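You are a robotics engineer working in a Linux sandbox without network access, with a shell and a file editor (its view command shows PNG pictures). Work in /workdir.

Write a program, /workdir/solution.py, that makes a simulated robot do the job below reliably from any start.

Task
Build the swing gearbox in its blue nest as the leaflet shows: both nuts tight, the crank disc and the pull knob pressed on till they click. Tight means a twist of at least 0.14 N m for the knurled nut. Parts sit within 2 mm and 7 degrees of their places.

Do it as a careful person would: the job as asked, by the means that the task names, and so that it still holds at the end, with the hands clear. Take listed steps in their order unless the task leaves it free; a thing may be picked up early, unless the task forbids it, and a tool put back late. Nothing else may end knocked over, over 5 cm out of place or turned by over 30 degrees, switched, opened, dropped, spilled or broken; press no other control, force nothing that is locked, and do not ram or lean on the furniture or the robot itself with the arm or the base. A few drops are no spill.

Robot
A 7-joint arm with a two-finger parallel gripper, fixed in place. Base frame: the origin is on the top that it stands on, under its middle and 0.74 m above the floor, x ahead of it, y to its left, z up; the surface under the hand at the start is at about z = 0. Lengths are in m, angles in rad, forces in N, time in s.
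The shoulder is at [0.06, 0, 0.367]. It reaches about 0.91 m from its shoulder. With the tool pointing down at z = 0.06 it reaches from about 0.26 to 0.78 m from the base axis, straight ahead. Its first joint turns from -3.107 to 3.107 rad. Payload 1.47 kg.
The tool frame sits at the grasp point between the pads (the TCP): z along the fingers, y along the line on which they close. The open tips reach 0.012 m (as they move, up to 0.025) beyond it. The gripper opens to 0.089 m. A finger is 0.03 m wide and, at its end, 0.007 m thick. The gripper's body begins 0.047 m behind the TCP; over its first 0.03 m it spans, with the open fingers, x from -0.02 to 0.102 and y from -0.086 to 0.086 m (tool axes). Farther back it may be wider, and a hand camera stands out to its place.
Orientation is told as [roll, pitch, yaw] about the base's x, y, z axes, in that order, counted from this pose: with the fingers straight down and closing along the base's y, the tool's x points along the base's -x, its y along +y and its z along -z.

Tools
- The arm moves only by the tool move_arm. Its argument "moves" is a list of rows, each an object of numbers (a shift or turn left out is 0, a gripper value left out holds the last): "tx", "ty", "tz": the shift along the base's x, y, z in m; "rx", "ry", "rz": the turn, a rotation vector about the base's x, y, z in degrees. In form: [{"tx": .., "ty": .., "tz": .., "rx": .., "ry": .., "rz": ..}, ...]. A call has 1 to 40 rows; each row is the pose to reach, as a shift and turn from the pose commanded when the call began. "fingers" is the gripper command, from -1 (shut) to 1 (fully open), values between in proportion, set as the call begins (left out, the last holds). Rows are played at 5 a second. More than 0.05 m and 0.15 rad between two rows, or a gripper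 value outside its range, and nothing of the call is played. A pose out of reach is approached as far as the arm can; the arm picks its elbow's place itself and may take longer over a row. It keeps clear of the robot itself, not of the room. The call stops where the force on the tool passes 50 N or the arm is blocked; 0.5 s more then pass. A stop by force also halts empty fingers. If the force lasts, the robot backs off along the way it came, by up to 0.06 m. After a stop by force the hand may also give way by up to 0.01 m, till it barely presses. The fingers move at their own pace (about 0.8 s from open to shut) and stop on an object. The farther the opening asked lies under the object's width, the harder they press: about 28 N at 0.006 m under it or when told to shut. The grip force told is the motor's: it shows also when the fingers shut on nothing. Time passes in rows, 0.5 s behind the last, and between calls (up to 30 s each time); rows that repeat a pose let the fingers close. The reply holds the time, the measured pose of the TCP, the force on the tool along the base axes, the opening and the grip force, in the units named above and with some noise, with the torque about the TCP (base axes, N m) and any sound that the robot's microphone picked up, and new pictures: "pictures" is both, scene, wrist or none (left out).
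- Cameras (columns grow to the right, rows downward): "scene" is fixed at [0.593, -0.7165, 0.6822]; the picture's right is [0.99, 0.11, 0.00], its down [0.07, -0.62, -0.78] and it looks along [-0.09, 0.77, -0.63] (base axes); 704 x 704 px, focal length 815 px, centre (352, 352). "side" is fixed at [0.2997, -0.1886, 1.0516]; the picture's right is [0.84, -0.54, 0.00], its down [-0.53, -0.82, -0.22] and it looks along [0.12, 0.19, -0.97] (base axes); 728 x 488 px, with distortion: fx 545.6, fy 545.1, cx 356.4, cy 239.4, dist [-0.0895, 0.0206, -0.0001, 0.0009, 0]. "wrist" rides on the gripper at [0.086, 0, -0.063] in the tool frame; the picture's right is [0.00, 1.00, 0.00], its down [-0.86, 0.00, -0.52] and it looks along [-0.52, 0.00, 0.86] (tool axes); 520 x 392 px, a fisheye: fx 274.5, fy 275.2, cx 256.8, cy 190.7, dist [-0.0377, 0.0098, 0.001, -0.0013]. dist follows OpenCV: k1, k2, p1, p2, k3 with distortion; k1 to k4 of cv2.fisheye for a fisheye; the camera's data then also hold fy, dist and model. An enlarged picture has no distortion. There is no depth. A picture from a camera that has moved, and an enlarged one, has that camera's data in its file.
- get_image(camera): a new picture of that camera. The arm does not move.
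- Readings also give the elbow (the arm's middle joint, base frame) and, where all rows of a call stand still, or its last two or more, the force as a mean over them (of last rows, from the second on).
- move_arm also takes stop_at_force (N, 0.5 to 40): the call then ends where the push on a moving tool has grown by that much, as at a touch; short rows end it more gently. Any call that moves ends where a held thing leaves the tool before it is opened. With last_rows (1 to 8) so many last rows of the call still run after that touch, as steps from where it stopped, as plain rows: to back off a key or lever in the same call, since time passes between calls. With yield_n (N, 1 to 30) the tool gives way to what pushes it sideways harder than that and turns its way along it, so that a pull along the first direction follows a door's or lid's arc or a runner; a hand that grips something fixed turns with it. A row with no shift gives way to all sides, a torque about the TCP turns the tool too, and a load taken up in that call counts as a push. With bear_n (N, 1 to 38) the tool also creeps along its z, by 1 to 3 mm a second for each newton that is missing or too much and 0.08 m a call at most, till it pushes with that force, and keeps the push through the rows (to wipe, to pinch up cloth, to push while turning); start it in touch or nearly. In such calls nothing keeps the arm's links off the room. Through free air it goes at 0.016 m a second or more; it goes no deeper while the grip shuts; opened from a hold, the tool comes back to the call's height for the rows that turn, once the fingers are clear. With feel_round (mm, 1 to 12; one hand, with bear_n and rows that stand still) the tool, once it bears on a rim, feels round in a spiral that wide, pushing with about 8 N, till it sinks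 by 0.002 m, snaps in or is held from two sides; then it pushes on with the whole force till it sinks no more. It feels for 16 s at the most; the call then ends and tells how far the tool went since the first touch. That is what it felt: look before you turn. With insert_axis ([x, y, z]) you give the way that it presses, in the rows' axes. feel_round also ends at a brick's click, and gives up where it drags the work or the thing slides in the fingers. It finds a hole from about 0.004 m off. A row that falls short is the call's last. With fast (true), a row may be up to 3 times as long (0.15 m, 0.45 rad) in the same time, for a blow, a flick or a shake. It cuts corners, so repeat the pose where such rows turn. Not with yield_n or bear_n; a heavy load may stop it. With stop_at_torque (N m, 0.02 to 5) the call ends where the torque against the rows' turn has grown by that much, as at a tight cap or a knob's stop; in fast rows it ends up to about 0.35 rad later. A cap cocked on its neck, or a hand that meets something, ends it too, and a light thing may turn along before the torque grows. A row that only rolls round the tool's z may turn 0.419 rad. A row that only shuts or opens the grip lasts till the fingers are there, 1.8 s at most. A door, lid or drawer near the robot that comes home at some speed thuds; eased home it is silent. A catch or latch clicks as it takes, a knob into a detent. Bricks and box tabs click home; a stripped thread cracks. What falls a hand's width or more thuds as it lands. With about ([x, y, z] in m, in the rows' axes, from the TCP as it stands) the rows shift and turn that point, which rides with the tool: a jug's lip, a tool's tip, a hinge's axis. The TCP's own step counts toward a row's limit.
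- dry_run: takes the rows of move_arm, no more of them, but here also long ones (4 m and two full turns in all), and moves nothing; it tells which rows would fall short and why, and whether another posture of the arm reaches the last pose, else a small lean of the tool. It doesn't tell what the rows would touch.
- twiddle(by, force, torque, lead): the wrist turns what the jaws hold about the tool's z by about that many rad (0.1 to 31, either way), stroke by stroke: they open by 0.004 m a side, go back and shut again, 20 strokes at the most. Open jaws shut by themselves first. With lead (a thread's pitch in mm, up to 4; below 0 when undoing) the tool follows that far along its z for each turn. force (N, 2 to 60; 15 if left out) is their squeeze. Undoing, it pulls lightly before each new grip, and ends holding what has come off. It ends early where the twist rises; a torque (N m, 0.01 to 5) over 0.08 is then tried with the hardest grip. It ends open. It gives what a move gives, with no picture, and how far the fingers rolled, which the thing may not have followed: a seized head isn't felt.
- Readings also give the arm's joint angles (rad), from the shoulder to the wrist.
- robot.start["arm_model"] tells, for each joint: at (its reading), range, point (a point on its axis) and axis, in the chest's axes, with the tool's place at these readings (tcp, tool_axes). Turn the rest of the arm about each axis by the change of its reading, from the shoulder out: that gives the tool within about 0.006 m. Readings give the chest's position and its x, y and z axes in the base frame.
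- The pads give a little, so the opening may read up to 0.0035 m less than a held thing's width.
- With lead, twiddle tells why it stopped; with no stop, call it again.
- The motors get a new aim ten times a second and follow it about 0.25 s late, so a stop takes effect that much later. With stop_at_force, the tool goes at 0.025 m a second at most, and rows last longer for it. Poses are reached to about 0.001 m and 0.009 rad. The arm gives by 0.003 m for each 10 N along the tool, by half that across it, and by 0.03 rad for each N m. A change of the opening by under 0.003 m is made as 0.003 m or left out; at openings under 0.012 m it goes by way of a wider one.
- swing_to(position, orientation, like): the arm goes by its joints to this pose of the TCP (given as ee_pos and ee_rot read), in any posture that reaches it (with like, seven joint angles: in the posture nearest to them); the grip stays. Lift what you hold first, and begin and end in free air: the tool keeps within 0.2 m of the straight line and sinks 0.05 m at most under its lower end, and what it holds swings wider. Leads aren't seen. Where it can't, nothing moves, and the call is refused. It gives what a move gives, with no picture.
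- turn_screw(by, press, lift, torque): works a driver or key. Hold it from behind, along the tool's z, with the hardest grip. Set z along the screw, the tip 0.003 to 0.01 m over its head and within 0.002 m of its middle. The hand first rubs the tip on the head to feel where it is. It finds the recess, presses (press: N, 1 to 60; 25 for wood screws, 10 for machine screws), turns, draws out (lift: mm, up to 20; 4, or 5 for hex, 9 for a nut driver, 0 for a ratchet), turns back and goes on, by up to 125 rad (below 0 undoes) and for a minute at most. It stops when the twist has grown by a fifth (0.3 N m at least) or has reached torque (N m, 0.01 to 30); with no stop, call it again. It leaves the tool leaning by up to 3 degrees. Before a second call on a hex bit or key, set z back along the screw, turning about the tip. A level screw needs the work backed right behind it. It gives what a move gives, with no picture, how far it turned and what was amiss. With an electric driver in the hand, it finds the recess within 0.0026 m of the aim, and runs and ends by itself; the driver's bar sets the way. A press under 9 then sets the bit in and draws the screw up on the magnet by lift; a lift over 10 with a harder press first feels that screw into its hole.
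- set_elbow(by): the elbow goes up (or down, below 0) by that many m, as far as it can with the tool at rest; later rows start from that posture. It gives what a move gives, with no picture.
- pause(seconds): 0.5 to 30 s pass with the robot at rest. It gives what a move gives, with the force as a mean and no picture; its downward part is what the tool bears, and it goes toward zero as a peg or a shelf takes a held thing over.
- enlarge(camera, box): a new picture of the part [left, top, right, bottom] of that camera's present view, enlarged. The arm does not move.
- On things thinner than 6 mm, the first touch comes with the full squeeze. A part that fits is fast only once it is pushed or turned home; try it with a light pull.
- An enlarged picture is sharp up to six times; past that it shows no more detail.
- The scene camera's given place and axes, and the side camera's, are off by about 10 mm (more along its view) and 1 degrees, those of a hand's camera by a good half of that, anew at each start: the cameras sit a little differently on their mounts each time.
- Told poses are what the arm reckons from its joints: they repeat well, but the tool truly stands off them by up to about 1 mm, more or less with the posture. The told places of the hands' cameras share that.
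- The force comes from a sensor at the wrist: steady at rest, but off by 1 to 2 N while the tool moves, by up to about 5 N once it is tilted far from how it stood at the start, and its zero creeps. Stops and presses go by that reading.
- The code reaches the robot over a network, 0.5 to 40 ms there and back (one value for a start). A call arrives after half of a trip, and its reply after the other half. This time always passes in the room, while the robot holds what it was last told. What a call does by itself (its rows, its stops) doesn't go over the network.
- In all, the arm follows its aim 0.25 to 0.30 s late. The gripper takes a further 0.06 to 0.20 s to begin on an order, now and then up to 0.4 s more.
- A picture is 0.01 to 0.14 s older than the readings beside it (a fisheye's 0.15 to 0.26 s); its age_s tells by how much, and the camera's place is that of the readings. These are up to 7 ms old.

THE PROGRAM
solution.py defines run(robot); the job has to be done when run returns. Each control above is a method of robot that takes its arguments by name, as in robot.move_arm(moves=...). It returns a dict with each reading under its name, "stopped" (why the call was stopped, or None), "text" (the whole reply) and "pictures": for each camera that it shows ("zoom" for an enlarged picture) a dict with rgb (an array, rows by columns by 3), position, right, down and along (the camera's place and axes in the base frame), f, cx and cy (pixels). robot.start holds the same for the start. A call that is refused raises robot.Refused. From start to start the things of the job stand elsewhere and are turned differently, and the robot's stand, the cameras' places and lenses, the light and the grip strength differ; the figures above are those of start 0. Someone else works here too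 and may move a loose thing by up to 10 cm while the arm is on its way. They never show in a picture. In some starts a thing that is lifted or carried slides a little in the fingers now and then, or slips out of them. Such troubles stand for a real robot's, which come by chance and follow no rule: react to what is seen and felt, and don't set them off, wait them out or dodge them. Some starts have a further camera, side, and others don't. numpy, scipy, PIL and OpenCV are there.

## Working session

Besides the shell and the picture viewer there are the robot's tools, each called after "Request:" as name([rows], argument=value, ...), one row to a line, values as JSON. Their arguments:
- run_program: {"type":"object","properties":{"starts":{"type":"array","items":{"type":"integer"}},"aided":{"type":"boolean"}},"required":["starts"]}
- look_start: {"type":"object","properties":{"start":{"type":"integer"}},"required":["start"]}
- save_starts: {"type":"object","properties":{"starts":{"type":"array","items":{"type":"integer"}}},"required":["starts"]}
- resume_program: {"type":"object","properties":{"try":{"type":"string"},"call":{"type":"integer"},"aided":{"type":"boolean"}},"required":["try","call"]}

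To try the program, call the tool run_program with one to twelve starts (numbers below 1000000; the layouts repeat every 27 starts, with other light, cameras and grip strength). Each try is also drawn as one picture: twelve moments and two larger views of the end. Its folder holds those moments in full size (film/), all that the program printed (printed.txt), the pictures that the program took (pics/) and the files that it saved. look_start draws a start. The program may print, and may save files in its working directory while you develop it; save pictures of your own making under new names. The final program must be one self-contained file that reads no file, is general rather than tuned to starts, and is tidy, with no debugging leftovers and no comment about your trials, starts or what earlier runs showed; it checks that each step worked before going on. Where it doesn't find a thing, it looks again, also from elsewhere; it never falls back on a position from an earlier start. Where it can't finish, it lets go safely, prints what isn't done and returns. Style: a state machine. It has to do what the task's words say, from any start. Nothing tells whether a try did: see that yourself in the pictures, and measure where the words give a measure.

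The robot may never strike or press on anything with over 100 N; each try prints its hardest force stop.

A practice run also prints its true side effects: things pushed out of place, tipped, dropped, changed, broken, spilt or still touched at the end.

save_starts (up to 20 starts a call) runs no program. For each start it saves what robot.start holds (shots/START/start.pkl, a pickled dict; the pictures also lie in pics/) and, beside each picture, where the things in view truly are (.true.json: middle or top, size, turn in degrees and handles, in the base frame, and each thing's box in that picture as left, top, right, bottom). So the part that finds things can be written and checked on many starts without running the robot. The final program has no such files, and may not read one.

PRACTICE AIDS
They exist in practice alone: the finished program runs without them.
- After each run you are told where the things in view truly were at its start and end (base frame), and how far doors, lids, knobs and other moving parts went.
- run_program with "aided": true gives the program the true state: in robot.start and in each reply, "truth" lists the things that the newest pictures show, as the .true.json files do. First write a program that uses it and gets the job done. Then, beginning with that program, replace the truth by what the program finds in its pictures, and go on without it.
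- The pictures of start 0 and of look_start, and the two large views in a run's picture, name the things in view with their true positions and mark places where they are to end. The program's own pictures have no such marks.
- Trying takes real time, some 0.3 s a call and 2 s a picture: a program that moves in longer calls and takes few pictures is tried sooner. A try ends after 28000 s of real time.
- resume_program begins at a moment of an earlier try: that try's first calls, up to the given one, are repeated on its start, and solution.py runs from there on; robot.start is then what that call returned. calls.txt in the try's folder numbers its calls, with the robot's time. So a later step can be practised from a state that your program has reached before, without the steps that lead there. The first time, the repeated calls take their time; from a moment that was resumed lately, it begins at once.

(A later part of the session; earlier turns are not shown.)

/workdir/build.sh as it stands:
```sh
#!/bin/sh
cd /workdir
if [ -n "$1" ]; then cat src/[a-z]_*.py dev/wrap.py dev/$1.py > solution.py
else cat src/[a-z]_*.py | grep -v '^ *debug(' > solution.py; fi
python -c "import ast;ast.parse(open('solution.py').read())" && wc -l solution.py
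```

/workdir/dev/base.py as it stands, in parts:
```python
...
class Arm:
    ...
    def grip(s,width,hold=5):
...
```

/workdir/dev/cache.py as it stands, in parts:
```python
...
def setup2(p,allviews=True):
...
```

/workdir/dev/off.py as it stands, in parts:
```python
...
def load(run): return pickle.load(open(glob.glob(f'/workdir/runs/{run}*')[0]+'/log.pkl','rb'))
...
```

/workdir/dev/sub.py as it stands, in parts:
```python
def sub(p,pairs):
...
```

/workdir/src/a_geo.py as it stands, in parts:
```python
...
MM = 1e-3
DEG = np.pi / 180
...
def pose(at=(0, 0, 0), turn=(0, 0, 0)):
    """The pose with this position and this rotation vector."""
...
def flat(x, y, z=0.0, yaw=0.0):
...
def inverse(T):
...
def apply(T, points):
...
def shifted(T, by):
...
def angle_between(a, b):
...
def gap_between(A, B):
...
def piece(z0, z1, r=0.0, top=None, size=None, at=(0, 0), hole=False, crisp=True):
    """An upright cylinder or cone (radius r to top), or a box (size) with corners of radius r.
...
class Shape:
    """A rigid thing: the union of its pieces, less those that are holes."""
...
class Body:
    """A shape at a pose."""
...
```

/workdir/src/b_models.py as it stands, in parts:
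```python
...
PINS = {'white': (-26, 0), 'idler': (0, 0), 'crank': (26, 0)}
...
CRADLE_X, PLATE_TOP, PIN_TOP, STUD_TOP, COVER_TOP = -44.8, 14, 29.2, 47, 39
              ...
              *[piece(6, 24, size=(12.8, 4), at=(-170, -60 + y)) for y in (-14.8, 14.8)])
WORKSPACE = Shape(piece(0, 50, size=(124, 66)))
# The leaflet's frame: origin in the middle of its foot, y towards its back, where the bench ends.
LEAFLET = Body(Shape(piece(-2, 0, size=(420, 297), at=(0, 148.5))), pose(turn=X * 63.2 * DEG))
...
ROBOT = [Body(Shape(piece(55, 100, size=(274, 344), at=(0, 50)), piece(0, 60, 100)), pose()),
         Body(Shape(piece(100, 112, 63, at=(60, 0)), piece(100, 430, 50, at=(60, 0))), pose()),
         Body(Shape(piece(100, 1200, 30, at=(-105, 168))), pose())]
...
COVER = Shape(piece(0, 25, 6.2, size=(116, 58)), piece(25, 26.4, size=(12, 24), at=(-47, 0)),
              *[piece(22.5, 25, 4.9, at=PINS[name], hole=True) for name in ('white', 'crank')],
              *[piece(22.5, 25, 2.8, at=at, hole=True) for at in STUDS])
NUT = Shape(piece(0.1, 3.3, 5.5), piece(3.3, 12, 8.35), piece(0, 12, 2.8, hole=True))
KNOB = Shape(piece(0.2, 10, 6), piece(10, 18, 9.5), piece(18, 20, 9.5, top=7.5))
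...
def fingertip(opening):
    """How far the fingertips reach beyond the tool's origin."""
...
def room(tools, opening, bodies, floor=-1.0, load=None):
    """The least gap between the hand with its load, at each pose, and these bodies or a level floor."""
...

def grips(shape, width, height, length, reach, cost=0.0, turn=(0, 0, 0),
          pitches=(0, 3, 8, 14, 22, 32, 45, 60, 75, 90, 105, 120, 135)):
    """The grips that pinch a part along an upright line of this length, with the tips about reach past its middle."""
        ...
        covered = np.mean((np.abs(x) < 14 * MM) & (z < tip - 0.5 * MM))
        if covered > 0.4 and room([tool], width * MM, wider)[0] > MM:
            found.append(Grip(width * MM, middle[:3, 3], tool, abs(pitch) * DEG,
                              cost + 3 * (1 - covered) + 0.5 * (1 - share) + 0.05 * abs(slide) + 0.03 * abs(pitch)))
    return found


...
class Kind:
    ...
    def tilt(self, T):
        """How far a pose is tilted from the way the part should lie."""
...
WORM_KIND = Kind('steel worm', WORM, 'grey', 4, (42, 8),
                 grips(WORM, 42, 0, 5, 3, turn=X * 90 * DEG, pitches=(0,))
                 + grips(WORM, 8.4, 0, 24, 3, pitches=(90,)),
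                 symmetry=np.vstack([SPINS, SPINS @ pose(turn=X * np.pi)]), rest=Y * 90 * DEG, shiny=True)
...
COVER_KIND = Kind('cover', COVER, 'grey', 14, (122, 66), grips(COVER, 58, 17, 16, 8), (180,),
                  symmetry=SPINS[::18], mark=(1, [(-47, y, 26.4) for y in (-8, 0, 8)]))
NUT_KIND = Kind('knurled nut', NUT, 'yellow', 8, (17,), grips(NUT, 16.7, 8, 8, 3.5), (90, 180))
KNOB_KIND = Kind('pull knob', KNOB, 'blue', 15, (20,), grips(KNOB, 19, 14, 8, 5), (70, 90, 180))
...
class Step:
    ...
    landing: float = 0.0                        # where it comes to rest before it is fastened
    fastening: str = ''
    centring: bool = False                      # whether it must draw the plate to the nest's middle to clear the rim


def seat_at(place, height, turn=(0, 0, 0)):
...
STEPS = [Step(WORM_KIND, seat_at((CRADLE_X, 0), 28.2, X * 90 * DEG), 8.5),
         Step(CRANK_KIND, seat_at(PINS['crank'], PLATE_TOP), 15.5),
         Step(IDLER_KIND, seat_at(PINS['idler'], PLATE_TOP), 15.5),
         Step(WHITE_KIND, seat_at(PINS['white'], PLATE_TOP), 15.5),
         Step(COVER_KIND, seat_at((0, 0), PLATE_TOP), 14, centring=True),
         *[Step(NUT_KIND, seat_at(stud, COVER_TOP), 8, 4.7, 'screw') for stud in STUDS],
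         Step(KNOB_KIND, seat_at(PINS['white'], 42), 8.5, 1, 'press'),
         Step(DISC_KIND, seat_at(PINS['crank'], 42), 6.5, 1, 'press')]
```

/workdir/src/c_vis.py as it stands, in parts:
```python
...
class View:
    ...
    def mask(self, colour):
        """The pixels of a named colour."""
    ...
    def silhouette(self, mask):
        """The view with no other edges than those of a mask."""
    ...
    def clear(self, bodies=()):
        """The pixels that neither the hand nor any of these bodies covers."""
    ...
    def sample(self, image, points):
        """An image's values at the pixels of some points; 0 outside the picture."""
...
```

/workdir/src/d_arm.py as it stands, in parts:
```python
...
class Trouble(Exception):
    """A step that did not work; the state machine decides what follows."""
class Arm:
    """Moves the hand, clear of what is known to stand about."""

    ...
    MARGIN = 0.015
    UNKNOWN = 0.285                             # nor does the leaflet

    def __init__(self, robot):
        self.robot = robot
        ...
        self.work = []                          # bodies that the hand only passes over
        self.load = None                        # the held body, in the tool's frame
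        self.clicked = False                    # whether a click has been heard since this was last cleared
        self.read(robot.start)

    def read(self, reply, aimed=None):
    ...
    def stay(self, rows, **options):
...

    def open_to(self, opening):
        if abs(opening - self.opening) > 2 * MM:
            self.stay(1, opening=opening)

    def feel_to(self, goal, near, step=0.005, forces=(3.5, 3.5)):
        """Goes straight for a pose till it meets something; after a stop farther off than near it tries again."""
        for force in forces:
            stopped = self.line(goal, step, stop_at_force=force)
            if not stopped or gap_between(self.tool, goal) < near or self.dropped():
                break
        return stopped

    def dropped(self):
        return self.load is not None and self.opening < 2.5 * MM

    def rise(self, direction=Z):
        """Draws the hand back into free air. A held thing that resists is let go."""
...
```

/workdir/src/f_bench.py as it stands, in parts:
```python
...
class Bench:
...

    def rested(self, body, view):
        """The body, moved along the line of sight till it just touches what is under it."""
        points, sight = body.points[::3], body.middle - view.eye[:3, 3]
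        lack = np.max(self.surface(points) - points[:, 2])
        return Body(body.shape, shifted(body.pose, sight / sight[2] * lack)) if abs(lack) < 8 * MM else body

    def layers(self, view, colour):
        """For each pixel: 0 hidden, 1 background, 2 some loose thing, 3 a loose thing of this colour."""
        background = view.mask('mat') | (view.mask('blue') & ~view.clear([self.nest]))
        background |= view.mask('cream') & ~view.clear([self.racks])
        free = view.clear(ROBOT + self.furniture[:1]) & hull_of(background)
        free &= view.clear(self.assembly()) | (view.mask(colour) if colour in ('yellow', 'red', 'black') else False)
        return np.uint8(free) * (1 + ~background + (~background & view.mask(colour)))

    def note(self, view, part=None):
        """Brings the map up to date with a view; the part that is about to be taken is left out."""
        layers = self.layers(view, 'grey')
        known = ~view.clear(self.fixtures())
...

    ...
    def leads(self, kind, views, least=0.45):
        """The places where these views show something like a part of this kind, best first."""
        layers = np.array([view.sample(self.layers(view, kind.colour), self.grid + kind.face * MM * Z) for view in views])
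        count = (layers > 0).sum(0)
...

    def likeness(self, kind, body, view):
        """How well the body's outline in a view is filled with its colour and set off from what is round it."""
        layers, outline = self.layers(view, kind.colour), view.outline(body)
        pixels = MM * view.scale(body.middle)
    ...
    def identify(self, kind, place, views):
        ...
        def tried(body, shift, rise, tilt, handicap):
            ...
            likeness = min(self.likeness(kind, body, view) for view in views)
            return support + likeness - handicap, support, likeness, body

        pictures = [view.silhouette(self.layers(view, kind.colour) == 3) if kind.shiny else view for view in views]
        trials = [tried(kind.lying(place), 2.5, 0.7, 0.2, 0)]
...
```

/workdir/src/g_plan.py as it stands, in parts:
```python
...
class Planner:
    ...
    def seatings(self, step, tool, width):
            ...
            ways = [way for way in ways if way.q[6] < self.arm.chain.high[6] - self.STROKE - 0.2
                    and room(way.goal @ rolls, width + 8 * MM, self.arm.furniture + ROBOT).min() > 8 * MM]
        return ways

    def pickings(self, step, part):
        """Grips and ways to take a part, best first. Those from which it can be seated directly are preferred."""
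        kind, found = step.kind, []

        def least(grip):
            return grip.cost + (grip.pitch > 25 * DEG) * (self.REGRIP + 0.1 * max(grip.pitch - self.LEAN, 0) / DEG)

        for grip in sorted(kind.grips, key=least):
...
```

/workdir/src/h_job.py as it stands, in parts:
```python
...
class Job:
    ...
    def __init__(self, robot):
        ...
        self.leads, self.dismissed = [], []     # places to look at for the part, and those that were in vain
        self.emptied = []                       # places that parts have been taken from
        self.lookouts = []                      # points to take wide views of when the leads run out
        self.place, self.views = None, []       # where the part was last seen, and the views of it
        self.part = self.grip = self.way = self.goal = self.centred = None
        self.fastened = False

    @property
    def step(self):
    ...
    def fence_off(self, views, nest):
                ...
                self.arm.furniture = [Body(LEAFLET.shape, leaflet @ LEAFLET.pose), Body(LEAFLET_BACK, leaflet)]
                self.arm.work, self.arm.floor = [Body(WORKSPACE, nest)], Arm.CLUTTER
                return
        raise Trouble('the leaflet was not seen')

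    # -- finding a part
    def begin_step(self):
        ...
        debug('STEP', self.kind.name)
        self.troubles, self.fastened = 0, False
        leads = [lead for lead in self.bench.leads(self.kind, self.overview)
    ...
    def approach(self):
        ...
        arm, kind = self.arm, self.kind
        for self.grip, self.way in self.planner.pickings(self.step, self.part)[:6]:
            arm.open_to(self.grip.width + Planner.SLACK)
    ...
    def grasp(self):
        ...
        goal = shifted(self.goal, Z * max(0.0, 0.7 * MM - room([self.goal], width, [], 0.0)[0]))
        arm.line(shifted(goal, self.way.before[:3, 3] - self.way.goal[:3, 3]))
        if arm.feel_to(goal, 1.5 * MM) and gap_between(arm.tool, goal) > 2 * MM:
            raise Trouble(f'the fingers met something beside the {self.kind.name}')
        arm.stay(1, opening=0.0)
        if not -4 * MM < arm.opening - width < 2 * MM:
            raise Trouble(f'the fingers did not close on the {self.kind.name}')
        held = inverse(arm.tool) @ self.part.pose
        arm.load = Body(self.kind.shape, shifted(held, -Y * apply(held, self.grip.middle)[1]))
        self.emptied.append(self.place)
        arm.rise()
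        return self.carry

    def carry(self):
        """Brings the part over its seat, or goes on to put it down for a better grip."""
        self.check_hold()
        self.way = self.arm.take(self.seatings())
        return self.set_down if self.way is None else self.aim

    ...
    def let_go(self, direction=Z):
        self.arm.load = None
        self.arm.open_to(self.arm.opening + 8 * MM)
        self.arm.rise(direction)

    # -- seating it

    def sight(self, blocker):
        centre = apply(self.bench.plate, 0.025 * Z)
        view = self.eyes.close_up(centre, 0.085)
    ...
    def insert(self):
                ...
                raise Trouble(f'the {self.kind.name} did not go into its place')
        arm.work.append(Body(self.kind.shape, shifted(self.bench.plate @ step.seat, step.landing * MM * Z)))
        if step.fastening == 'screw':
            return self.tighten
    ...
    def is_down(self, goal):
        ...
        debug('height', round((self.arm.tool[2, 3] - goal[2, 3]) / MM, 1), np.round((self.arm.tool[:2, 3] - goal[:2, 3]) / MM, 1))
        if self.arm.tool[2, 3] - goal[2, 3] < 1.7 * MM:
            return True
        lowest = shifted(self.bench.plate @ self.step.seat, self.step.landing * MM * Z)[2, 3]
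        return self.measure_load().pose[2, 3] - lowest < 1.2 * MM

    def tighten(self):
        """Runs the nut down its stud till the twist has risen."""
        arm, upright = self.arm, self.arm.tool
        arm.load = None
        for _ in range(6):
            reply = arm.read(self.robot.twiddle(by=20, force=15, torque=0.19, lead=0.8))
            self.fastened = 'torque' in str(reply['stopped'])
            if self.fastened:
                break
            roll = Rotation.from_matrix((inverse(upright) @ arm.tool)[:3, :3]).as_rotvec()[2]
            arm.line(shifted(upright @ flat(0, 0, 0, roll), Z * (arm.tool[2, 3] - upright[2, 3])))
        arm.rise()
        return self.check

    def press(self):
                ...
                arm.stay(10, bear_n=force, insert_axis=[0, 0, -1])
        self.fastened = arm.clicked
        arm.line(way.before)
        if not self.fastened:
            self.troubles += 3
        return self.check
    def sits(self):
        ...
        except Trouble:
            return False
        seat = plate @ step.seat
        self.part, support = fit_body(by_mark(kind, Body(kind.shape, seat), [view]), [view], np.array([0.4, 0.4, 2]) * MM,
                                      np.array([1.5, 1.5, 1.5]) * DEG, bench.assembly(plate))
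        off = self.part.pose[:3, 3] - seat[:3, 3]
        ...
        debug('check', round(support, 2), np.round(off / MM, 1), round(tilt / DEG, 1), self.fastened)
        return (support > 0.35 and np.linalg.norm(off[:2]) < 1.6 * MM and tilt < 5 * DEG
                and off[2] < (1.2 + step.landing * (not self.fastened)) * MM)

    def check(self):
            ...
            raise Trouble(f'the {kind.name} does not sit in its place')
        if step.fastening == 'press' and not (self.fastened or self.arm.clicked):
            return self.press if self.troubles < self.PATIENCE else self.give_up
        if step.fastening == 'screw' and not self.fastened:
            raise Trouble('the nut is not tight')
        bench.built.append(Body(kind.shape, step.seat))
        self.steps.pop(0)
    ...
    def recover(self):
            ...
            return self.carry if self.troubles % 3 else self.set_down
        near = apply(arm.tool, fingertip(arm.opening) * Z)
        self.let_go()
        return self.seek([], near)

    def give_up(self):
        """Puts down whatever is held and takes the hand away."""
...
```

```bash
cd /workdir && cat dev/sub.py && python - <<'E'
import sys; sys.path.insert(0,'dev')
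from sub import sub
sub('b_models.py',[
("WORKSPACE = Shape(piece(0, 50, size=(124, 66)))\n","WORKSPACE = Shape(piece(-80, 0, size=(124, 66)))\nTHREAD_PITCH = 0.8\n"),
("""def grips(shape, width, height, length, reach, cost=0.0, turn=(0, 0, 0),
          pitches=(0, 3, 8, 14, 22, 32, 45, 60, 75, 90, 105, 120, 135)):""",
"""PITCHES = (0, 3, 8, 14, 22, 32, 45, 60, 75, 90, 105, 120, 135)


def grips(shape, width, height, length, reach, cost=0.0, turn=(0, 0, 0), pitches=PITCHES):"""),
("if covered > 0.4 and room","if covered > max(0.4, 3.2 / length) and room"),
("cost + 3 * (1 - covered)","cost + 4 * (1 - covered)"),
("pitches=(90,))","pitches=(90, 80, 70, 60))"),
("grips(NUT, 16.7, 8, 8, 3.5), (90, 180))","grips(NUT, 16.7, 8, 8, 3.5, pitches=(1.5, *PITCHES)),\n                (90, 180))"),
("""    fastening: str = ''
""","""    fastening: str = ''
    slack: float = 3.0                          # how far above its landing it may stop and yet be in
"""),
("14, centring=True)","14, slack=1.7, centring=True)"),
("8, 4.7, 'screw')","8, 4.7, 'screw', slack=1.7)"),
("seat_at(PINS['crank'], 42), 6.5, 1, 'press')","seat_at(PINS['crank'], 40.2), 8.3, 1, 'press')"),
])
sub('d_arm.py',[
("""    UNKNOWN = 0.285                             # nor does the leaflet
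""","""    UNKNOWN = 0.285                             # nor does the leaflet
    STRIDE = np.array([1.5, 1.2, 0.8, 1.5, 0.55, 1.2, 5.0])     # how far each joint turns in one swing
"""),
("""        self.load = None                        # the held body, in the tool's frame
""","""        self.load = None                        # the held body, in the tool's frame
        self.pinched = None                     # the width of what the fingers squeeze
"""),
("""    def open_to(self, opening):
        if abs(opening - self.opening) > 2 * MM:
            self.stay(1, opening=opening)
""","""    def open_to(self, opening):
        self.pinched = None
        if abs(opening - self.opening) > 2 * MM:
            self.stay(1, opening=opening)

    def pinch(self, width):
        \"\"\"Squeezes something of this width. Tells whether it is there.\"\"\"
        self.pinched = width
        self.stay(1, opening=width - 8 * MM)
        return -4 * MM < self.opening - width < 2 * MM

    def release(self):
        self.load = None
        if self.pinched:
            self.open_to(self.opening + 8 * MM)
"""),
("self.opening < 2.5 * MM","self.opening < self.pinched - 5 * MM"),
("""                self.load = None
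                self.open_to(self.opening + 7 * MM)
""","""                self.release()
"""),
("""            return False
        for tool, like in zip(""","""            return False
        stops = np.vstack([np.linspace(a, b, 2 + int(np.max(np.abs(b - a) / self.STRIDE)))[1:]
                           for a, b in zip([self.q, *stops], stops)])
        for tool, like in zip("""),
])
sub('g_plan.py',[
("""                    and room(way.goal @ rolls, width + 8 * MM, self.arm.furniture + ROBOT).min() > 8 * MM]
""","""                    and room(way.goal @ rolls, width + 8 * MM, self.arm.furniture + ROBOT).min() > 8 * MM]
            for way in ways:
                way.cost += 0.8 * angle_between(way.goal[:3, 2], -Z) / DEG
"""),
("""    def pickings(self, step, part):
        \"\"\"Grips and ways to take a part, best first. Those from which it can be seated directly are preferred.\"\"\"
""","""    def pickings(self, step, part, tried):
        \"\"\"Grips and ways to take a part, best first.

        Those from which it can be seated directly are preferred, and those unlike the grips tried in vain.
        \"\"\"
"""),
("""            return grip.cost + (grip.pitch > 25 * DEG) * (self.REGRIP + 0.1 * max(grip.pitch - self.LEAN, 0) / DEG)
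""","""            steep = (grip.pitch > 25 * DEG) * (self.REGRIP + 0.1 * np.clip(grip.pitch - self.LEAN, 0, 30 * DEG) / DEG)
            return grip.cost + steep + sum(3 * (other.width == grip.width) + (other is grip) for other in tried)
"""),
])
sub('f_bench.py',[
("""    def rested(self, body, view):
        \"\"\"The body, moved along the line of sight till it just touches what is under it.\"\"\"
        points, sight = body.points[::3], body.middle - view.eye[:3, 3]
        lack = np.max(self.surface(points) - points[:, 2])
""","""    def sunk(self, body):
        \"\"\"How deep a body reaches into what is under it; below 0 if it floats.\"\"\"
        points = body.points[::3]
        return np.max(self.surface(points) - points[:, 2])

    def rested(self, body, view):
        \"\"\"The body, moved along the line of sight till it just touches what is under it.\"\"\"
        sight, lack = body.middle - view.eye[:3, 3], self.sunk(body)
"""),
("""            return support + likeness - handicap, support, likeness, body
""","""            handicap += 0.03 * np.clip(self.sunk(body) / MM - 2, 0, 6)
            return support + likeness - handicap, support, likeness, body
"""),
])
sub('h_job.py',[
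("""        self.emptied = []                       # places that parts have been taken from
""","""        self.emptied = []                       # places that parts have been taken from
        self.tried = []                         # grips that have failed in this step
"""),
("""                self.arm.work, self.arm.floor = [Body(WORKSPACE, nest)], Arm.CLUTTER
                return
        raise Trouble('the leaflet was not seen')
""","""                self.arm.work, self.arm.floor = [Body(WORKSPACE, shifted(nest, 0.05 * Z))], Arm.CLUTTER
                return
        raise Trouble('the leaflet was not seen')

    def keep_above(self, part):
        \"\"\"From now on, free air over the gearbox begins above this part.\"\"\"
        space = self.arm.work[0].pose
        self.arm.work = [Body(WORKSPACE, shifted(space, Z * max(0.0, part.points[:, 2].max() - space[2, 3])))]
"""),
("self.troubles, self.fastened = 0, False","self.troubles, self.tried, self.fastened = 0, [], False"),
("self.planner.pickings(self.step, self.part)[:6]","self.planner.pickings(self.step, self.part, self.tried)[:6]"),
("""        arm.line(shifted(goal, self.way.before[:3, 3] - self.way.goal[:3, 3]))
""","""        self.tried.append(self.grip)
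        arm.line(shifted(goal, self.way.before[:3, 3] - self.way.goal[:3, 3]))
"""),
("""        arm.stay(1, opening=0.0)
        if not -4 * MM < arm.opening - width < 2 * MM:
""","""        if not arm.pinch(width):
"""),
("""        self.emptied.append(self.place)
        arm.rise()
""","""        self.emptied.append(self.place)
        arm.rise()
        arm.clicked = False
        self.tried.pop()
"""),
("""        self.arm.load = None
        self.arm.open_to(self.arm.opening + 8 * MM)
        self.arm.rise(direction)
""","""        self.arm.release()
        self.arm.rise(direction)
"""),
("""        self.check_hold()
        arm.clicked = False
""","""        self.check_hold()
"""),
("""        arm.work.append(Body(self.kind.shape, shifted(self.bench.plate @ step.seat, step.landing * MM * Z)))
""","""        self.keep_above(Body(self.kind.shape, self.landing()))
"""),
("""    def sight(self, blocker):
""","""    def landing(self):
        \"\"\"Where the part comes to rest before it is fastened.\"\"\"
        return shifted(self.bench.plate @ self.step.seat, self.step.landing * MM * Z)

    def sight(self, blocker):
"""),
("""        if self.arm.tool[2, 3] - goal[2, 3] < 1.7 * MM:
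            return True
        lowest = shifted(self.bench.plate @ self.step.seat, self.step.landing * MM * Z)[2, 3]
        return self.measure_load().pose[2, 3] - lowest < 1.2 * MM
""","""        return (self.arm.tool[2, 3] - goal[2, 3] < self.step.slack * MM
                or self.measure_load().pose[2, 3] - self.landing()[2, 3] < (self.step.slack - 0.5) * MM)
"""),
("""        \"\"\"Runs the nut down its stud till the twist has risen.\"\"\"
        arm, upright = self.arm, self.arm.tool
        arm.load = None
        for _ in range(6):
            reply = arm.read(self.robot.twiddle(by=20, force=15, torque=0.19, lead=0.8))
            self.fastened = 'torque' in str(reply['stopped'])
            if self.fastened:
                break
            roll = Rotation.from_matrix((inverse(upright) @ arm.tool)[:3, :3]).as_rotvec()[2]
            arm.line(shifted(upright @ flat(0, 0, 0, roll), Z * (arm.tool[2, 3] - upright[2, 3])))
        arm.rise()
        return self.check
""","""        \"\"\"Runs the nut down its stud till the twist has risen. The hand creeps, so it is often set square again.\"\"\"
        arm, square, rolled = self.arm, self.arm.tool, 0.0
        travel = np.clip((square @ arm.load.pose)[2, 3] - self.landing()[2, 3], -self.step.landing * MM, 0.0)
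        travel += self.step.landing * MM
        arm.load = None
        for _ in range(10):
            reply = arm.read(self.robot.twiddle(by=7.8, force=15, torque=TORQUE, lead=THREAD_PITCH))
            self.fastened = 'torque' in str(reply['stopped'])
            if reply['stopped']:
                break
            rolled += reply['fingers rolled']
            roll = Rotation.from_matrix((inverse(square) @ arm.tool)[:3, :3]).as_rotvec()[2]
            arm.line(shifted(square @ flat(0, 0, 0, roll), -Z * min(travel, rolled / (2 * np.pi) * THREAD_PITCH * MM)))
        arm.open_to(self.grip.width + 8 * MM)
        arm.rise()
        return self.check

    def regrip(self):
        \"\"\"Takes hold of a nut that is on its stud but not tight.\"\"\"
        arm, width = self.arm, self.grip.width
        self.troubles += 2
        arm.open_to(width + 8 * MM)
        way = arm.take(self.planner.seatings(self.step, self.grip.tool, width))
        if way is None or not self.sits():
            return self.check
        goal = shifted(way.goal, self.part.pose[:3, 3] - self.landing()[:3, 3])
        arm.feel_to(goal, 1.5 * MM)
        if gap_between(arm.tool, goal) > 2 * MM or not arm.pinch(width):
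            self.let_go()
            return self.check
        arm.load = Body(self.kind.shape, inverse(goal) @ self.part.pose)
        return self.tighten
"""),
("""        return (support > 0.35 and np.linalg.norm(off[:2]) < 1.6 * MM and tilt < 5 * DEG
                and off[2] < (1.2 + step.landing * (not self.fastened)) * MM)
""","""        self.height = off[2]
        return (support > 0.35 and np.linalg.norm(off[:2]) < 1.6 * MM and tilt < 5 * DEG
                and self.height < (1.2 + step.landing) * MM)
"""),
("""        if step.fastening == 'press' and not (self.fastened or self.arm.clicked):
            return self.press if self.troubles < self.PATIENCE else self.give_up
        if step.fastening == 'screw' and not self.fastened:
            raise Trouble('the nut is not tight')
""","""        self.keep_above(self.part)
        if step.fastening == 'press' and not self.arm.clicked:
            return self.press if self.troubles < self.PATIENCE else self.give_up
        if step.fastening == 'screw' and not (self.fastened and self.height < 1.5 * MM):
            return self.regrip if self.troubles < self.PATIENCE else self.give_up
"""),
("""        self.fastened = arm.clicked
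        arm.line(way.before)
        if not self.fastened:
""","""        arm.line(way.before)
        if not arm.clicked:
"""),
("""        self.fastened = False

""","""        self.height = 0.0                       # how high the part was last seen to stand above its seat
        self.fastened = False                   # whether the twist on a nut has risen

"""),
("""        near = apply(arm.tool, fingertip(arm.opening) * Z)
        self.let_go()
        return self.seek([], near)
""","""        near = apply(arm.tool, fingertip(arm.opening) * Z)
        over_seat = arm.load is not None and np.linalg.norm((arm.tool @ arm.load.pose - self.landing())[:2, 3]) < 0.01
        self.let_go()
        return self.check if over_seat else self.seek([], near)
"""),
])
sub('b_models.py',[("THREAD_PITCH = 0.8\n","THREAD_PITCH = 0.8\nTORQUE = 0.19                                   # N m, with a margin over the 0.14 that makes a nut tight\n")])
E
./build.sh r3; cat dev/t_plan.py | head -40
```

```text
def sub(p,pairs):
    p='/workdir/src/'+p; s=open(p).read()
    for a,b in pairs:
        assert s.count(a)==1,(p,a,s.count(a))
        s=s.replace(a,b)
    open(p,'w').write(s)
1819 solution.py
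from dev.cache import *
for p in runs('011')[int(sys.argv[1])::2]:
    j,V=setup(p); b=j.bench; pl=Planner(j.arm,b); print(p[-8:-1])
    for v in j.overview: b.note(v)
    P=list(zip(V[5::2],V[6::2]))
    for st in STEPS:
        k=st.kind; A,B=next(x for x in P if KN[x[0].tag[0]['name']] is k); P=[x for x in P if x[0] is not A]
        part=b.identify(k,b.leads(k,[A],0.3)[0] if k is not NUT_KIND else min(b.leads(k,[A],0.3),key=lambda P:np.linalg.norm(P[:2,3]-A.tag[0]['centre'][:2])),[A]); b.note(A,part); t0=time.time()
        F=pl.pickings(st,part); dt=time.time()-t0
        if not F: print('  ',k.name,'NO WAY',dt)
        else:
            g,w=F[0]; S=pl.seatings(st,g.tool,g.width); s=S[0] if S else None
            if w.cost>2.2 or dt>3 or not s: print(f"   {k.name[:12]:12s} w{g.width/MM:.0f} p{g.pitch/DEG:.0f} gc{g.cost:.1f} cost{w.cost:.1f} lean{np.arccos(-w.goal[2,2])/DEG:.0f} q5 {w.q[4]:.1f} | seats {len(S)}",s and f"c{s.cost:.1f} lean{np.arccos(min(1,-s.goal[2,2]))/DEG:.0f} q5 {s.q[4]:.1f} yaw {wrap(yaw_of(s.goal)-yaw_of(b.plate))/DEG:.0f}",f"{dt:.1f}s")
        b.built.append(Body(k.shape,st.seat)); j.arm.work.append(b.assembly()[-1])
```

```bash
cd /workdir && python - <<'E'
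import sys; sys.path.insert(0,'dev')
from sub import sub
sub('b_models.py',[
("""NUT = Shape(""","""LABEL = Body(Shape(COVER.pieces[1]), pose(PLATE_TOP * MM * Z))       # the cover's red label, in the plate's frame
NUT = Shape("""),
])
sub('f_bench.py',[
("""    def layers(self, view, colour):
        \"\"\"For each pixel: 0 hidden, 1 background, 2 some loose thing, 3 a loose thing of this colour.\"\"\"
""","""    def layers(self, view, kind):
        \"\"\"For each pixel: 0 hidden, 1 background, 2 some loose thing, 3 a loose thing of this kind's colour.\"\"\"
        colour = kind.colour
        twins = [Body(b.shape, self.plate @ b.pose) for b in (LABEL, *self.built) if b.shape in (LABEL.shape, kind.shape)]
"""),
("(view.mask(colour) if colour in ('yellow', 'red', 'black') else False)","(view.mask(colour) & view.clear(twins) & (colour in ('yellow', 'red', 'black')))"),
("self.layers(view, 'grey')","self.layers(view, COVER_KIND)"),
("view.sample(self.layers(view, kind.colour)","view.sample(self.layers(view, kind)"),
("layers, outline = self.layers(view, kind.colour)","layers, outline = self.layers(view, kind)"),
("view.silhouette(self.layers(view, kind.colour)","view.silhouette(self.layers(view, kind)"),
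])
E
./build.sh r3; cat > dev/t_q.py <<'E'
from dev.cache import *
for run,calls in [('013_start61',[(15,19),(15,19,22),(39,43),(39,43,46,49)]),('013_start75',[(15,19)]),('013_start64',[(15,)])]:
    j,V=setup2(R(run)); b=j.bench; k=WORM_KIND
    for c in calls:
        vs=[V(i) for i in c]; place=b.leads(k,vs[:1],0.3)[0]; t0=time.time()
        p=b.identify(k,place,vs[:1]); b.note(vs[0],p); p=b.identify(k,place,vs)
        F=j.planner.pickings(STEPS[0],p,[])
        print(run,c,p.middle,round(k.tilt(p.pose)/DEG),[(round(g.width/MM),round(g.pitch/DEG),round(g.cost,1),round(w.cost,1)) for g,w in F[:3]],round(time.time()-t0,1))
E
python -m dev.t_q 2>&1 | cut -c1-250
```

```text
1822 solution.py
013_start61 (15, 19) [ 0.22 -0.31  0.01] 18 [(8, 80, np.float64(2.4), np.float64(17.7)), (8, 80, np.float64(2.4), np.float64(18.0)), (8, 80, np.float64(2.4), np.float64(18.1))] 0.8
013_start61 (15, 19, 22) [ 0.22 -0.32  0.01] 18 [(8, 80, np.float64(2.4), np.float64(17.6)), (8, 60, np.float64(3.8), np.float64(18.7)), (8, 80, np.float64(2.4), np.float64(17.9))] 1.0
013_start61 (39, 43) [ 0.22 -0.32  0.01] 12 [(8, 60, np.float64(3.8), np.float64(17.1)), (8, 60, np.float64(3.8), np.float64(17.0)), (8, 60, np.float64(3.8), np.float64(17.4))] 0.7
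013_start61 (39, 43, 46, 49) [ 0.22 -0.32  0.01] 11 [(8, 60, np.float64(3.8), np.float64(17.2)), (8, 60, np.float64(3.8), np.float64(17.0)), (8, 60, np.float64(3.8), np.float64(17.4))] 1.1
013_start75 (15, 19) [0.3  0.18 0.01] 0 [(42, 0, np.float64(0.2), np.float64(1.2)), (42, 0, np.float64(0.5), np.float64(1.4)), (42, 0, np.float64(0.5), np.float64(1.5))] 0.7
013_start64 (15,) [0.2  0.38 0.  ] 0 [(42, 0, np.float64(0.7), np.float64(2.6)), (42, 0, np.float64(0.5), np.float64(2.7)), (42, 0, np.float64(0.2), np.float64(3.1))] 0.5
```

```bash
cd /workdir && grep -v "^  #\|^STATE" runs/013_start64/debug.txt | cut -c1-200 | head -20; sed -n 14,50p runs/013_start64/debug.txt | cut -c1-160
```

```text
survey 0.71 [0.244 0.137 0.   ] -40.71617272302633 [ 0.107 -0.097 -0.084] [ 2.334  0.186 -2.698]
STEP steel worm
identify steel worm [[0.87, 0.82], [0.87, 0.82]] 2 0.87 0.82 [0.199 0.376 0.005] 0
grip 0.042 0 0.69 2.6 [ 1.236  0.355  0.     2.515  0.     0.271 -2.348]
identify steel worm [[0.45, 0.0], [0.45, 0.0]] 2 0.45 0.0 [0.199 0.376 0.004] 0
TROUBLE the steel worm is no longer where it was
identify steel worm [[0.86, 0.82], [0.88, 0.82]] 2 0.86 0.82 [0.211 0.438 0.005] 0
TROUBLE there is no way to take the steel worm
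identify steel worm [[0.83, 0.82], [0.88, 0.82]] 2 0.83 0.82 [0.211 0.438 0.005] 0
TROUBLE there is no way to take the steel worm
identify steel worm [[0.15, 0.3], [0.2, 0.31]] 2 0.15 0.3 [0.357 0.165 0.004] 0
identify steel worm [[0.85, 0.83], [0.87, 0.82]] 2 0.85 0.83 [0.211 0.438 0.005] 0
TROUBLE there is no way to take the steel worm
identify steel worm [[0.86, 0.81], [0.87, 0.81]] 2 0.86 0.81 [0.211 0.438 0.005] 0
TROUBLE there is no way to take the steel worm
identify steel worm [[0.86, 0.82], [0.89, 0.82]] 2 0.86 0.82 [0.211 0.438 0.005] 0
TROUBLE there is no way to take the steel worm
identify steel worm [[0.86, 0.82], [0.87, 0.82]] 2 0.86 0.82 [0.211 0.438 0.005] 0
TROUBLE there is no way to take the steel worm
identify steel worm [[0.83, 0.82], [0.85, 0.81]] 2 0.83 0.82 [0.211 0.438 0.005] 0
STEP steel worm
STATE find
  #13 swing  t15.1 w29 c3 p[0.2334, 0.3146, 0.1297] r[-0.    0.   -1.05] F[-0.3, -0.2, 0.0] o0.0888 g0.2    dq 0.02
  #15 enlarge
identify steel worm [[0.87, 0.82], [0.87, 0.82]] 2 0.87 0.82 [0.199 0.376 0.005] 0
STATE approach
  #16 move_1 {'fingers': 0.146} t18.3 w36 c4 p[0.2333, 0.3146, 0.1295] r[-0.    0.   -1.05] F[0.0, 0.0, 0.3] o0.0508 g0.1 {'mean force': [-0.06, -0.06, 0.13]}  
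  #17 swing  t20.5 w38 c4 p[0.1887, 0.3718, 0.0681] r[0.   0.   0.44] F[0.1, -0.2, 0.1] o0.0508 g0.0    dq 0.04
grip 0.042 0 0.69 2.6 [ 1.236  0.355  0.     2.515  0.     0.271 -2.348]
  #19 enlarge
identify steel worm [[0.45, 0.0], [0.45, 0.0]] 2 0.45 0.0 [0.199 0.376 0.004] 0
TROUBLE the steel worm is no longer where it was
STATE recover
  #20 move_1 {'fingers': 0.321} t23.0 w43 c4 p[0.189, 0.3714, 0.0673] r[0.   0.   0.44] F[-0.1, 0.0, 0.1] o0.0588 g0.0 {'mean force': [0.03, -0.07, 0.15]}  
STATE find
STATE look_round
  #21 swing  t24.5 w45 c4 p[0.1627, 0.3702, 0.2463] r[ 0. -0.  0.] F[-0.3, -0.3, 0.1] o0.0588 g0.1    dq 0.07
  #23 get_image
STATE find
  #24 swing  t28.2 w52 c5 p[0.2221, 0.3682, 0.1294] r[-0.   -0.   -1.39] F[-0.1, 0.0, 0.2] o0.0588 g0.1    dq 0.03
  #26 enlarge
identify steel worm [[0.86, 0.82], [0.88, 0.82]] 2 0.86 0.82 [0.211 0.438 0.005] 0
STATE approach
TROUBLE there is no way to take the steel worm
STATE recover
  #27 move_1 {'fingers': 0.501} t31.1 w60 c6 p[0.2219, 0.3683, 0.1296] r[-0.  -0.  -1.4] F[-0.2, -0.1, 0.4] o0.0668 g0.0 {'mean force': [-0.14, 0.0, 0.25]}  
STATE find
STATE look_round
  #28 swing  t32.3 w62 c6 p[0.208, 0.3908, 0.2465] r[-0.    0.   -1.05] F[-0.1, -0.2, -0.1] o0.0668 g0.1    dq 0.09
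  #30 get_image
STATE find
  #31 swing  t35.0 w68 c6 p[0.2179, 0.3913, 0.1261] r[-0.  -0.  -1.4] F[0.4, 0.0, 0.4] o0.0668 g0.1    dq 0.02
  #33 enlarge
identify steel worm [[0.83, 0.82], [0.88, 0.82]] 2 0.83 0.82 [0.211 0.438 0.005] 0
STATE approach
TROUBLE there is no way to take the steel worm
STATE recover
```

```bash
cd /workdir && cat > dev/t_q.py <<'E'
from dev.cache import *
j,V=setup2(R('013_start64')); b=j.bench; k=WORM_KIND
b.note(V(23)); vs=[V(26)]; place=b.leads(k,vs[:1],0.3)[0]; t0=time.time()
p=b.identify(k,place,vs[:1]); b.note(vs[0],p)
F=j.planner.pickings(STEPS[0],p,[])
print(p.middle,apply(inverse(j.arm.furniture[1].pose),p.middle),(inverse(j.arm.furniture[1].pose)@p.pose)[:3,2],[(round(g.width/MM),round(g.pitch/DEG),round(g.cost,1),round(w.cost,1)) for g,w in F[:3]],round(time.time()-t0,1))
E
python -m dev.t_q 2>&1 | cut -c1-300; python dev/shots.py 013_start64 23 26
```

```text
[0.21 0.44 0.  ] [-0.24  0.03  0.  ] [-0.91  0.42  0.  ] [] 0.4
[23, 26]
```

View /workdir/view/s.png

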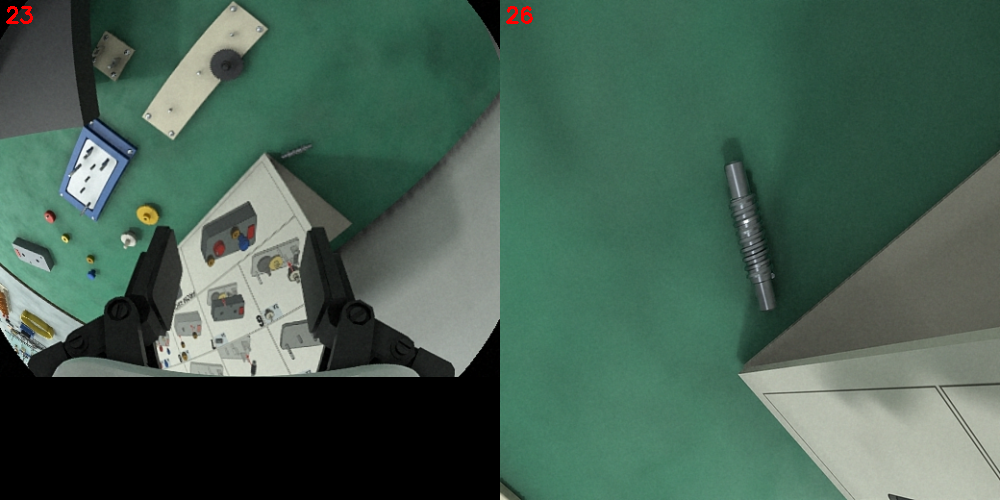

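```bash
cd /workdir && cat >> dev/t_q.py <<'E'
arm=j.arm
for g in k.grips:
    if g.width>0.02 and g.cost>0.3: continue
    goals=p.pose@k.symmetry@g.tool; lean=np.arccos(-goals[:,2,2]); i=np.flatnonzero(lean<47*DEG); G=goals[i]
    op=(g.width,g.width+0.009)
    fl=np.min([room(G,o,[],0.) for o in op],0); gap=np.min([room(G,o,[*b.fixtures(),b]) for o in op],0); bes=room(G,op[1],arm.furniture+ROBOT)
    ok=fl>0.0007
    print(round(g.width/MM),round(g.pitch/DEG),round(g.cost,1),len(G),'floor',round(fl.max()/MM,1),'gap',ok.any() and round(gap[ok].max()/MM,1),'beside',ok.any() and round(bes[ok].max()/MM,1), (ok&(gap>0.0003)&(bes>0.005)).sum())
import cv2
im=np.uint8(b.taken)*255; c=np.rint((apply(inverse(b.nest.pose),p.middle)[:2]-b.CORNER)/b.CELL).astype(int)
im=cv2.cvtColor(im,cv2.COLOR_GRAY2BGR); im[c[1],c[0]]=(0,0,255); cv2.imwrite('view/a.png',cv2.resize(im[c[1]-50:c[1]+50,c[0]-50:c[0]+50][::-1],None,fx=6,fy=6,interpolation=0))
E
python -m dev.t_q 2>&1 | cut -c1-300
```

```text
[0.21 0.44 0.  ] [-0.24  0.03  0.  ] [-0.91  0.42  0.  ] [] 0.4
42 0 0.2 18 floor 1.1 gap -7.0 beside -6.9 0
8 70 2.9 18 floor -3.8 gap False beside False 0
8 70 3.8 18 floor -2.6 gap False beside False 0
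8 70 4.6 18 floor -1.3 gap False beside False 0
8 70 3.2 18 floor -5.9 gap False beside False 0
8 70 4.1 18 floor -4.6 gap False beside False 0
8 70 4.9 18 floor -3.3 gap False beside False 0
8 70 3.7 18 floor -1.8 gap False beside False 0
8 70 4.7 18 floor -0.5 gap False beside False 0
8 70 4.2 18 floor -7.6 gap False beside False 0
8 70 4.4 18 floor -6.3 gap False beside False 0
8 70 5.2 18 floor -5.0 gap False beside False 0
8 70 4.9 18 floor -0.1 gap False beside False 0
8 60 2.9 14 floor -5.9 gap False beside False 0
8 60 3.7 14 floor -4.7 gap False beside False 0
8 60 4.3 14 floor -3.5 gap False beside False 0
8 60 3.2 14 floor -8.9 gap False beside False 0
8 60 4.0 14 floor -7.7 gap False beside False 0
8 60 4.6 14 floor -6.5 gap False beside False 0
8 60 3.8 14 floor -2.9 gap False beside False 0
8 60 4.6 14 floor -1.7 gap False beside False 0
8 60 3.9 14 floor -11.4 gap False beside False 0
8 60 4.3 14 floor -10.2 gap False beside False 0
8 60 4.9 14 floor -9.0 gap False beside False 0
8 70 2.9 18 floor -3.8 gap False beside False 0
8 70 3.8 18 floor -2.6 gap False beside False 0
8 70 4.6 18 floor -1.3 gap False beside False 0
8 70 3.7 18 floor -1.8 gap False beside False 0
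8 70 4.7 18 floor -0.5 gap False beside False 0
8 70 3.2 18 floor -5.9 gap False beside False 0
8 70 4.1 18 floor -4.6 gap False beside False 0
8 70 4.9 18 floor -3.3 gap False beside False 0
8 70 4.9 18 floor -0.1 gap False beside False 0
8 70 4.2 18 floor -7.6 gap False beside False 0
8 70 4.4 18 floor -6.3 gap False beside False 0
8 70 5.2 18 floor -5.0 gap False beside False 0
8 90 2.7 18 floor 0.9 gap 4.0 beside -10.9 0
8 90 2.9 18 floor 2.3 gap 4.3 beside -10.5 0
8 90 3.8 18 floor 0.9 gap 8.9 beside -7.2 0
8 90 4.0 18 floor 2.3 gap 10.0 beside -7.0 0
8 90 3.8 18 floor 0.9 gap 8.9 beside -7.2 0
8 90 4.0 18 floor 2.3 gap 10.0 beside -7.0 0
8 90 4.8 18 floor 0.9 gap 8.9 beside -3.7 0
8 90 5.0 18 floor 2.3 gap 10.3 beside -3.5 0
8 90 4.8 18 floor 0.9 gap 8.9 beside -3.7 0
8 90 5.0 18 floor 2.3 gap 10.3 beside -3.5 0
8 80 2.4 18 floor -1.5 gap False beside False 0
8 80 3.6 18 floor -0.2 gap False beside False 0
8 80 4.9 18 floor 1.1 gap 7.0 beside 4.8 0
8 80 3.5 18 floor -0.5 gap False beside False 0
8 80 4.6 18 floor 0.8 gap 4.0 beside -0.2 0
8 80 3.5 18 floor -2.6 gap False beside False 0
8 80 3.9 18 floor -1.2 gap False beside False 0
8 80 5.2 18 floor 0.1 gap False beside False 0
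8 80 4.5 18 floor 0.4 gap False beside False 0
8 80 4.5 18 floor -3.4 gap False beside False 0
8 80 4.7 18 floor -2.1 gap False beside False 0
8 80 5.5 18 floor -0.8 gap False beside False 0
8 80 2.4 18 floor -1.5 gap False beside False 0
8 80 3.6 18 floor -0.2 gap False beside False 0
8 80 4.9 18 floor 1.1 gap 7.0 beside 4.8 0
8 80 3.5 18 floor -2.6 gap False beside False 0
8 80 3.9 18 floor -1.2 gap False beside False 0
8 80 5.2 18 floor 0.1 gap False beside False 0
8 80 3.5 18 floor -0.5 gap False beside False 0
8 80 4.6 18 floor 0.8 gap 4.0 beside -0.2 0
8 80 4.5 18 floor -3.4 gap False beside False 0
8 80 4.7 18 floor -2.1 gap False beside False 0
8 80 5.5 18 floor -0.8 gap False beside False 0
8 80 4.5 18 floor 0.4 gap False beside False 0
8 90 2.7 18 floor 0.9 gap 4.0 beside -10.9 0
8 90 2.9 18 floor 2.3 gap 4.3 beside -10.5 0
8 90 3.8 18 floor 0.9 gap 8.9 beside -7.2 0
8 90 4.0 18 floor 2.3 gap 10.0 beside -7.0 0
8 90 3.8 18 floor 0.9 gap 8.9 beside -7.2 0
8 90 4.0 18 floor 2.3 gap 10.0 beside -7.0 0
8 90 4.8 18 floor 0.9 gap 8.9 beside -3.7 0
8 90 5.0 18 floor 2.3 gap 10.3 beside -3.5 0
8 90 4.8 18 floor 0.9 gap 8.9 beside -3.7 0
8 90 5.0 18 floor 2.3 gap 10.3 beside -3.5 0
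8 60 2.9 14 floor -5.9 gap False beside False 0
8 60 3.7 14 floor -4.7 gap False beside False 0
8 60 4.3 14 floor -3.5 gap False beside False 0
8 60 3.8 14 floor -2.9 gap False beside False 0
8 60 4.6 14 floor -1.7 gap False beside False 0
8 60 3.2 14 floor -8.9 gap False beside False 0
8 60 4.0 14 floor -7.7 gap False beside False 0
8 60 4.6 14 floor -6.5 gap False beside False 0
8 60 3.9 14 floor -11.4 gap False beside False 0
8 60 4.3 14 floor -10.2 gap False beside False 0
8 60 4.9 14 floor -9.0 gap False beside False 0
```

View /workdir/view/a.png

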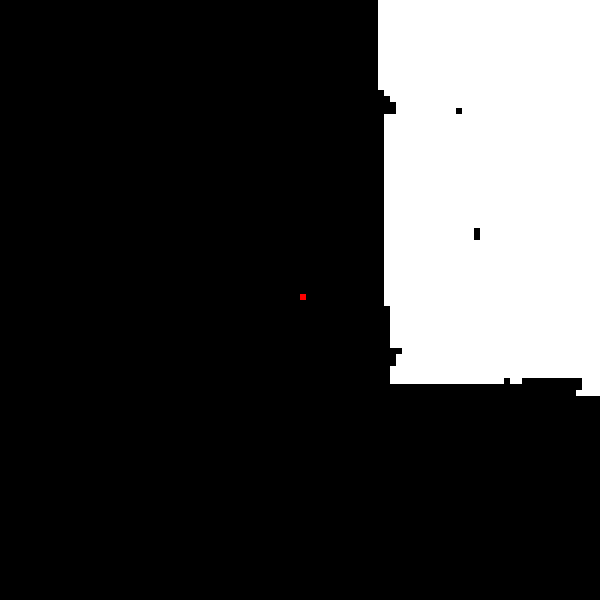

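```bash
cd /workdir && sed -i 's/grips(WORM, 8.4, 0, 24, 3, pitches=(90, 80, 70, 60))/grips(WORM, 8.4, 0, 12, 3, pitches=(90, 80, 70, 60))/' src/b_models.py && ./build.sh r3 && python -m dev.t_q 2>&1 | head -1 | cut -c1-300
```

```text
1822 solution.py
[0.21 0.44 0.  ] [-0.24  0.03  0.  ] [-0.91  0.42  0.  ] [(8, 70, np.float64(4.9), np.float64(19.6)), (8, 70, np.float64(4.9), np.float64(19.9))] 0.4
```

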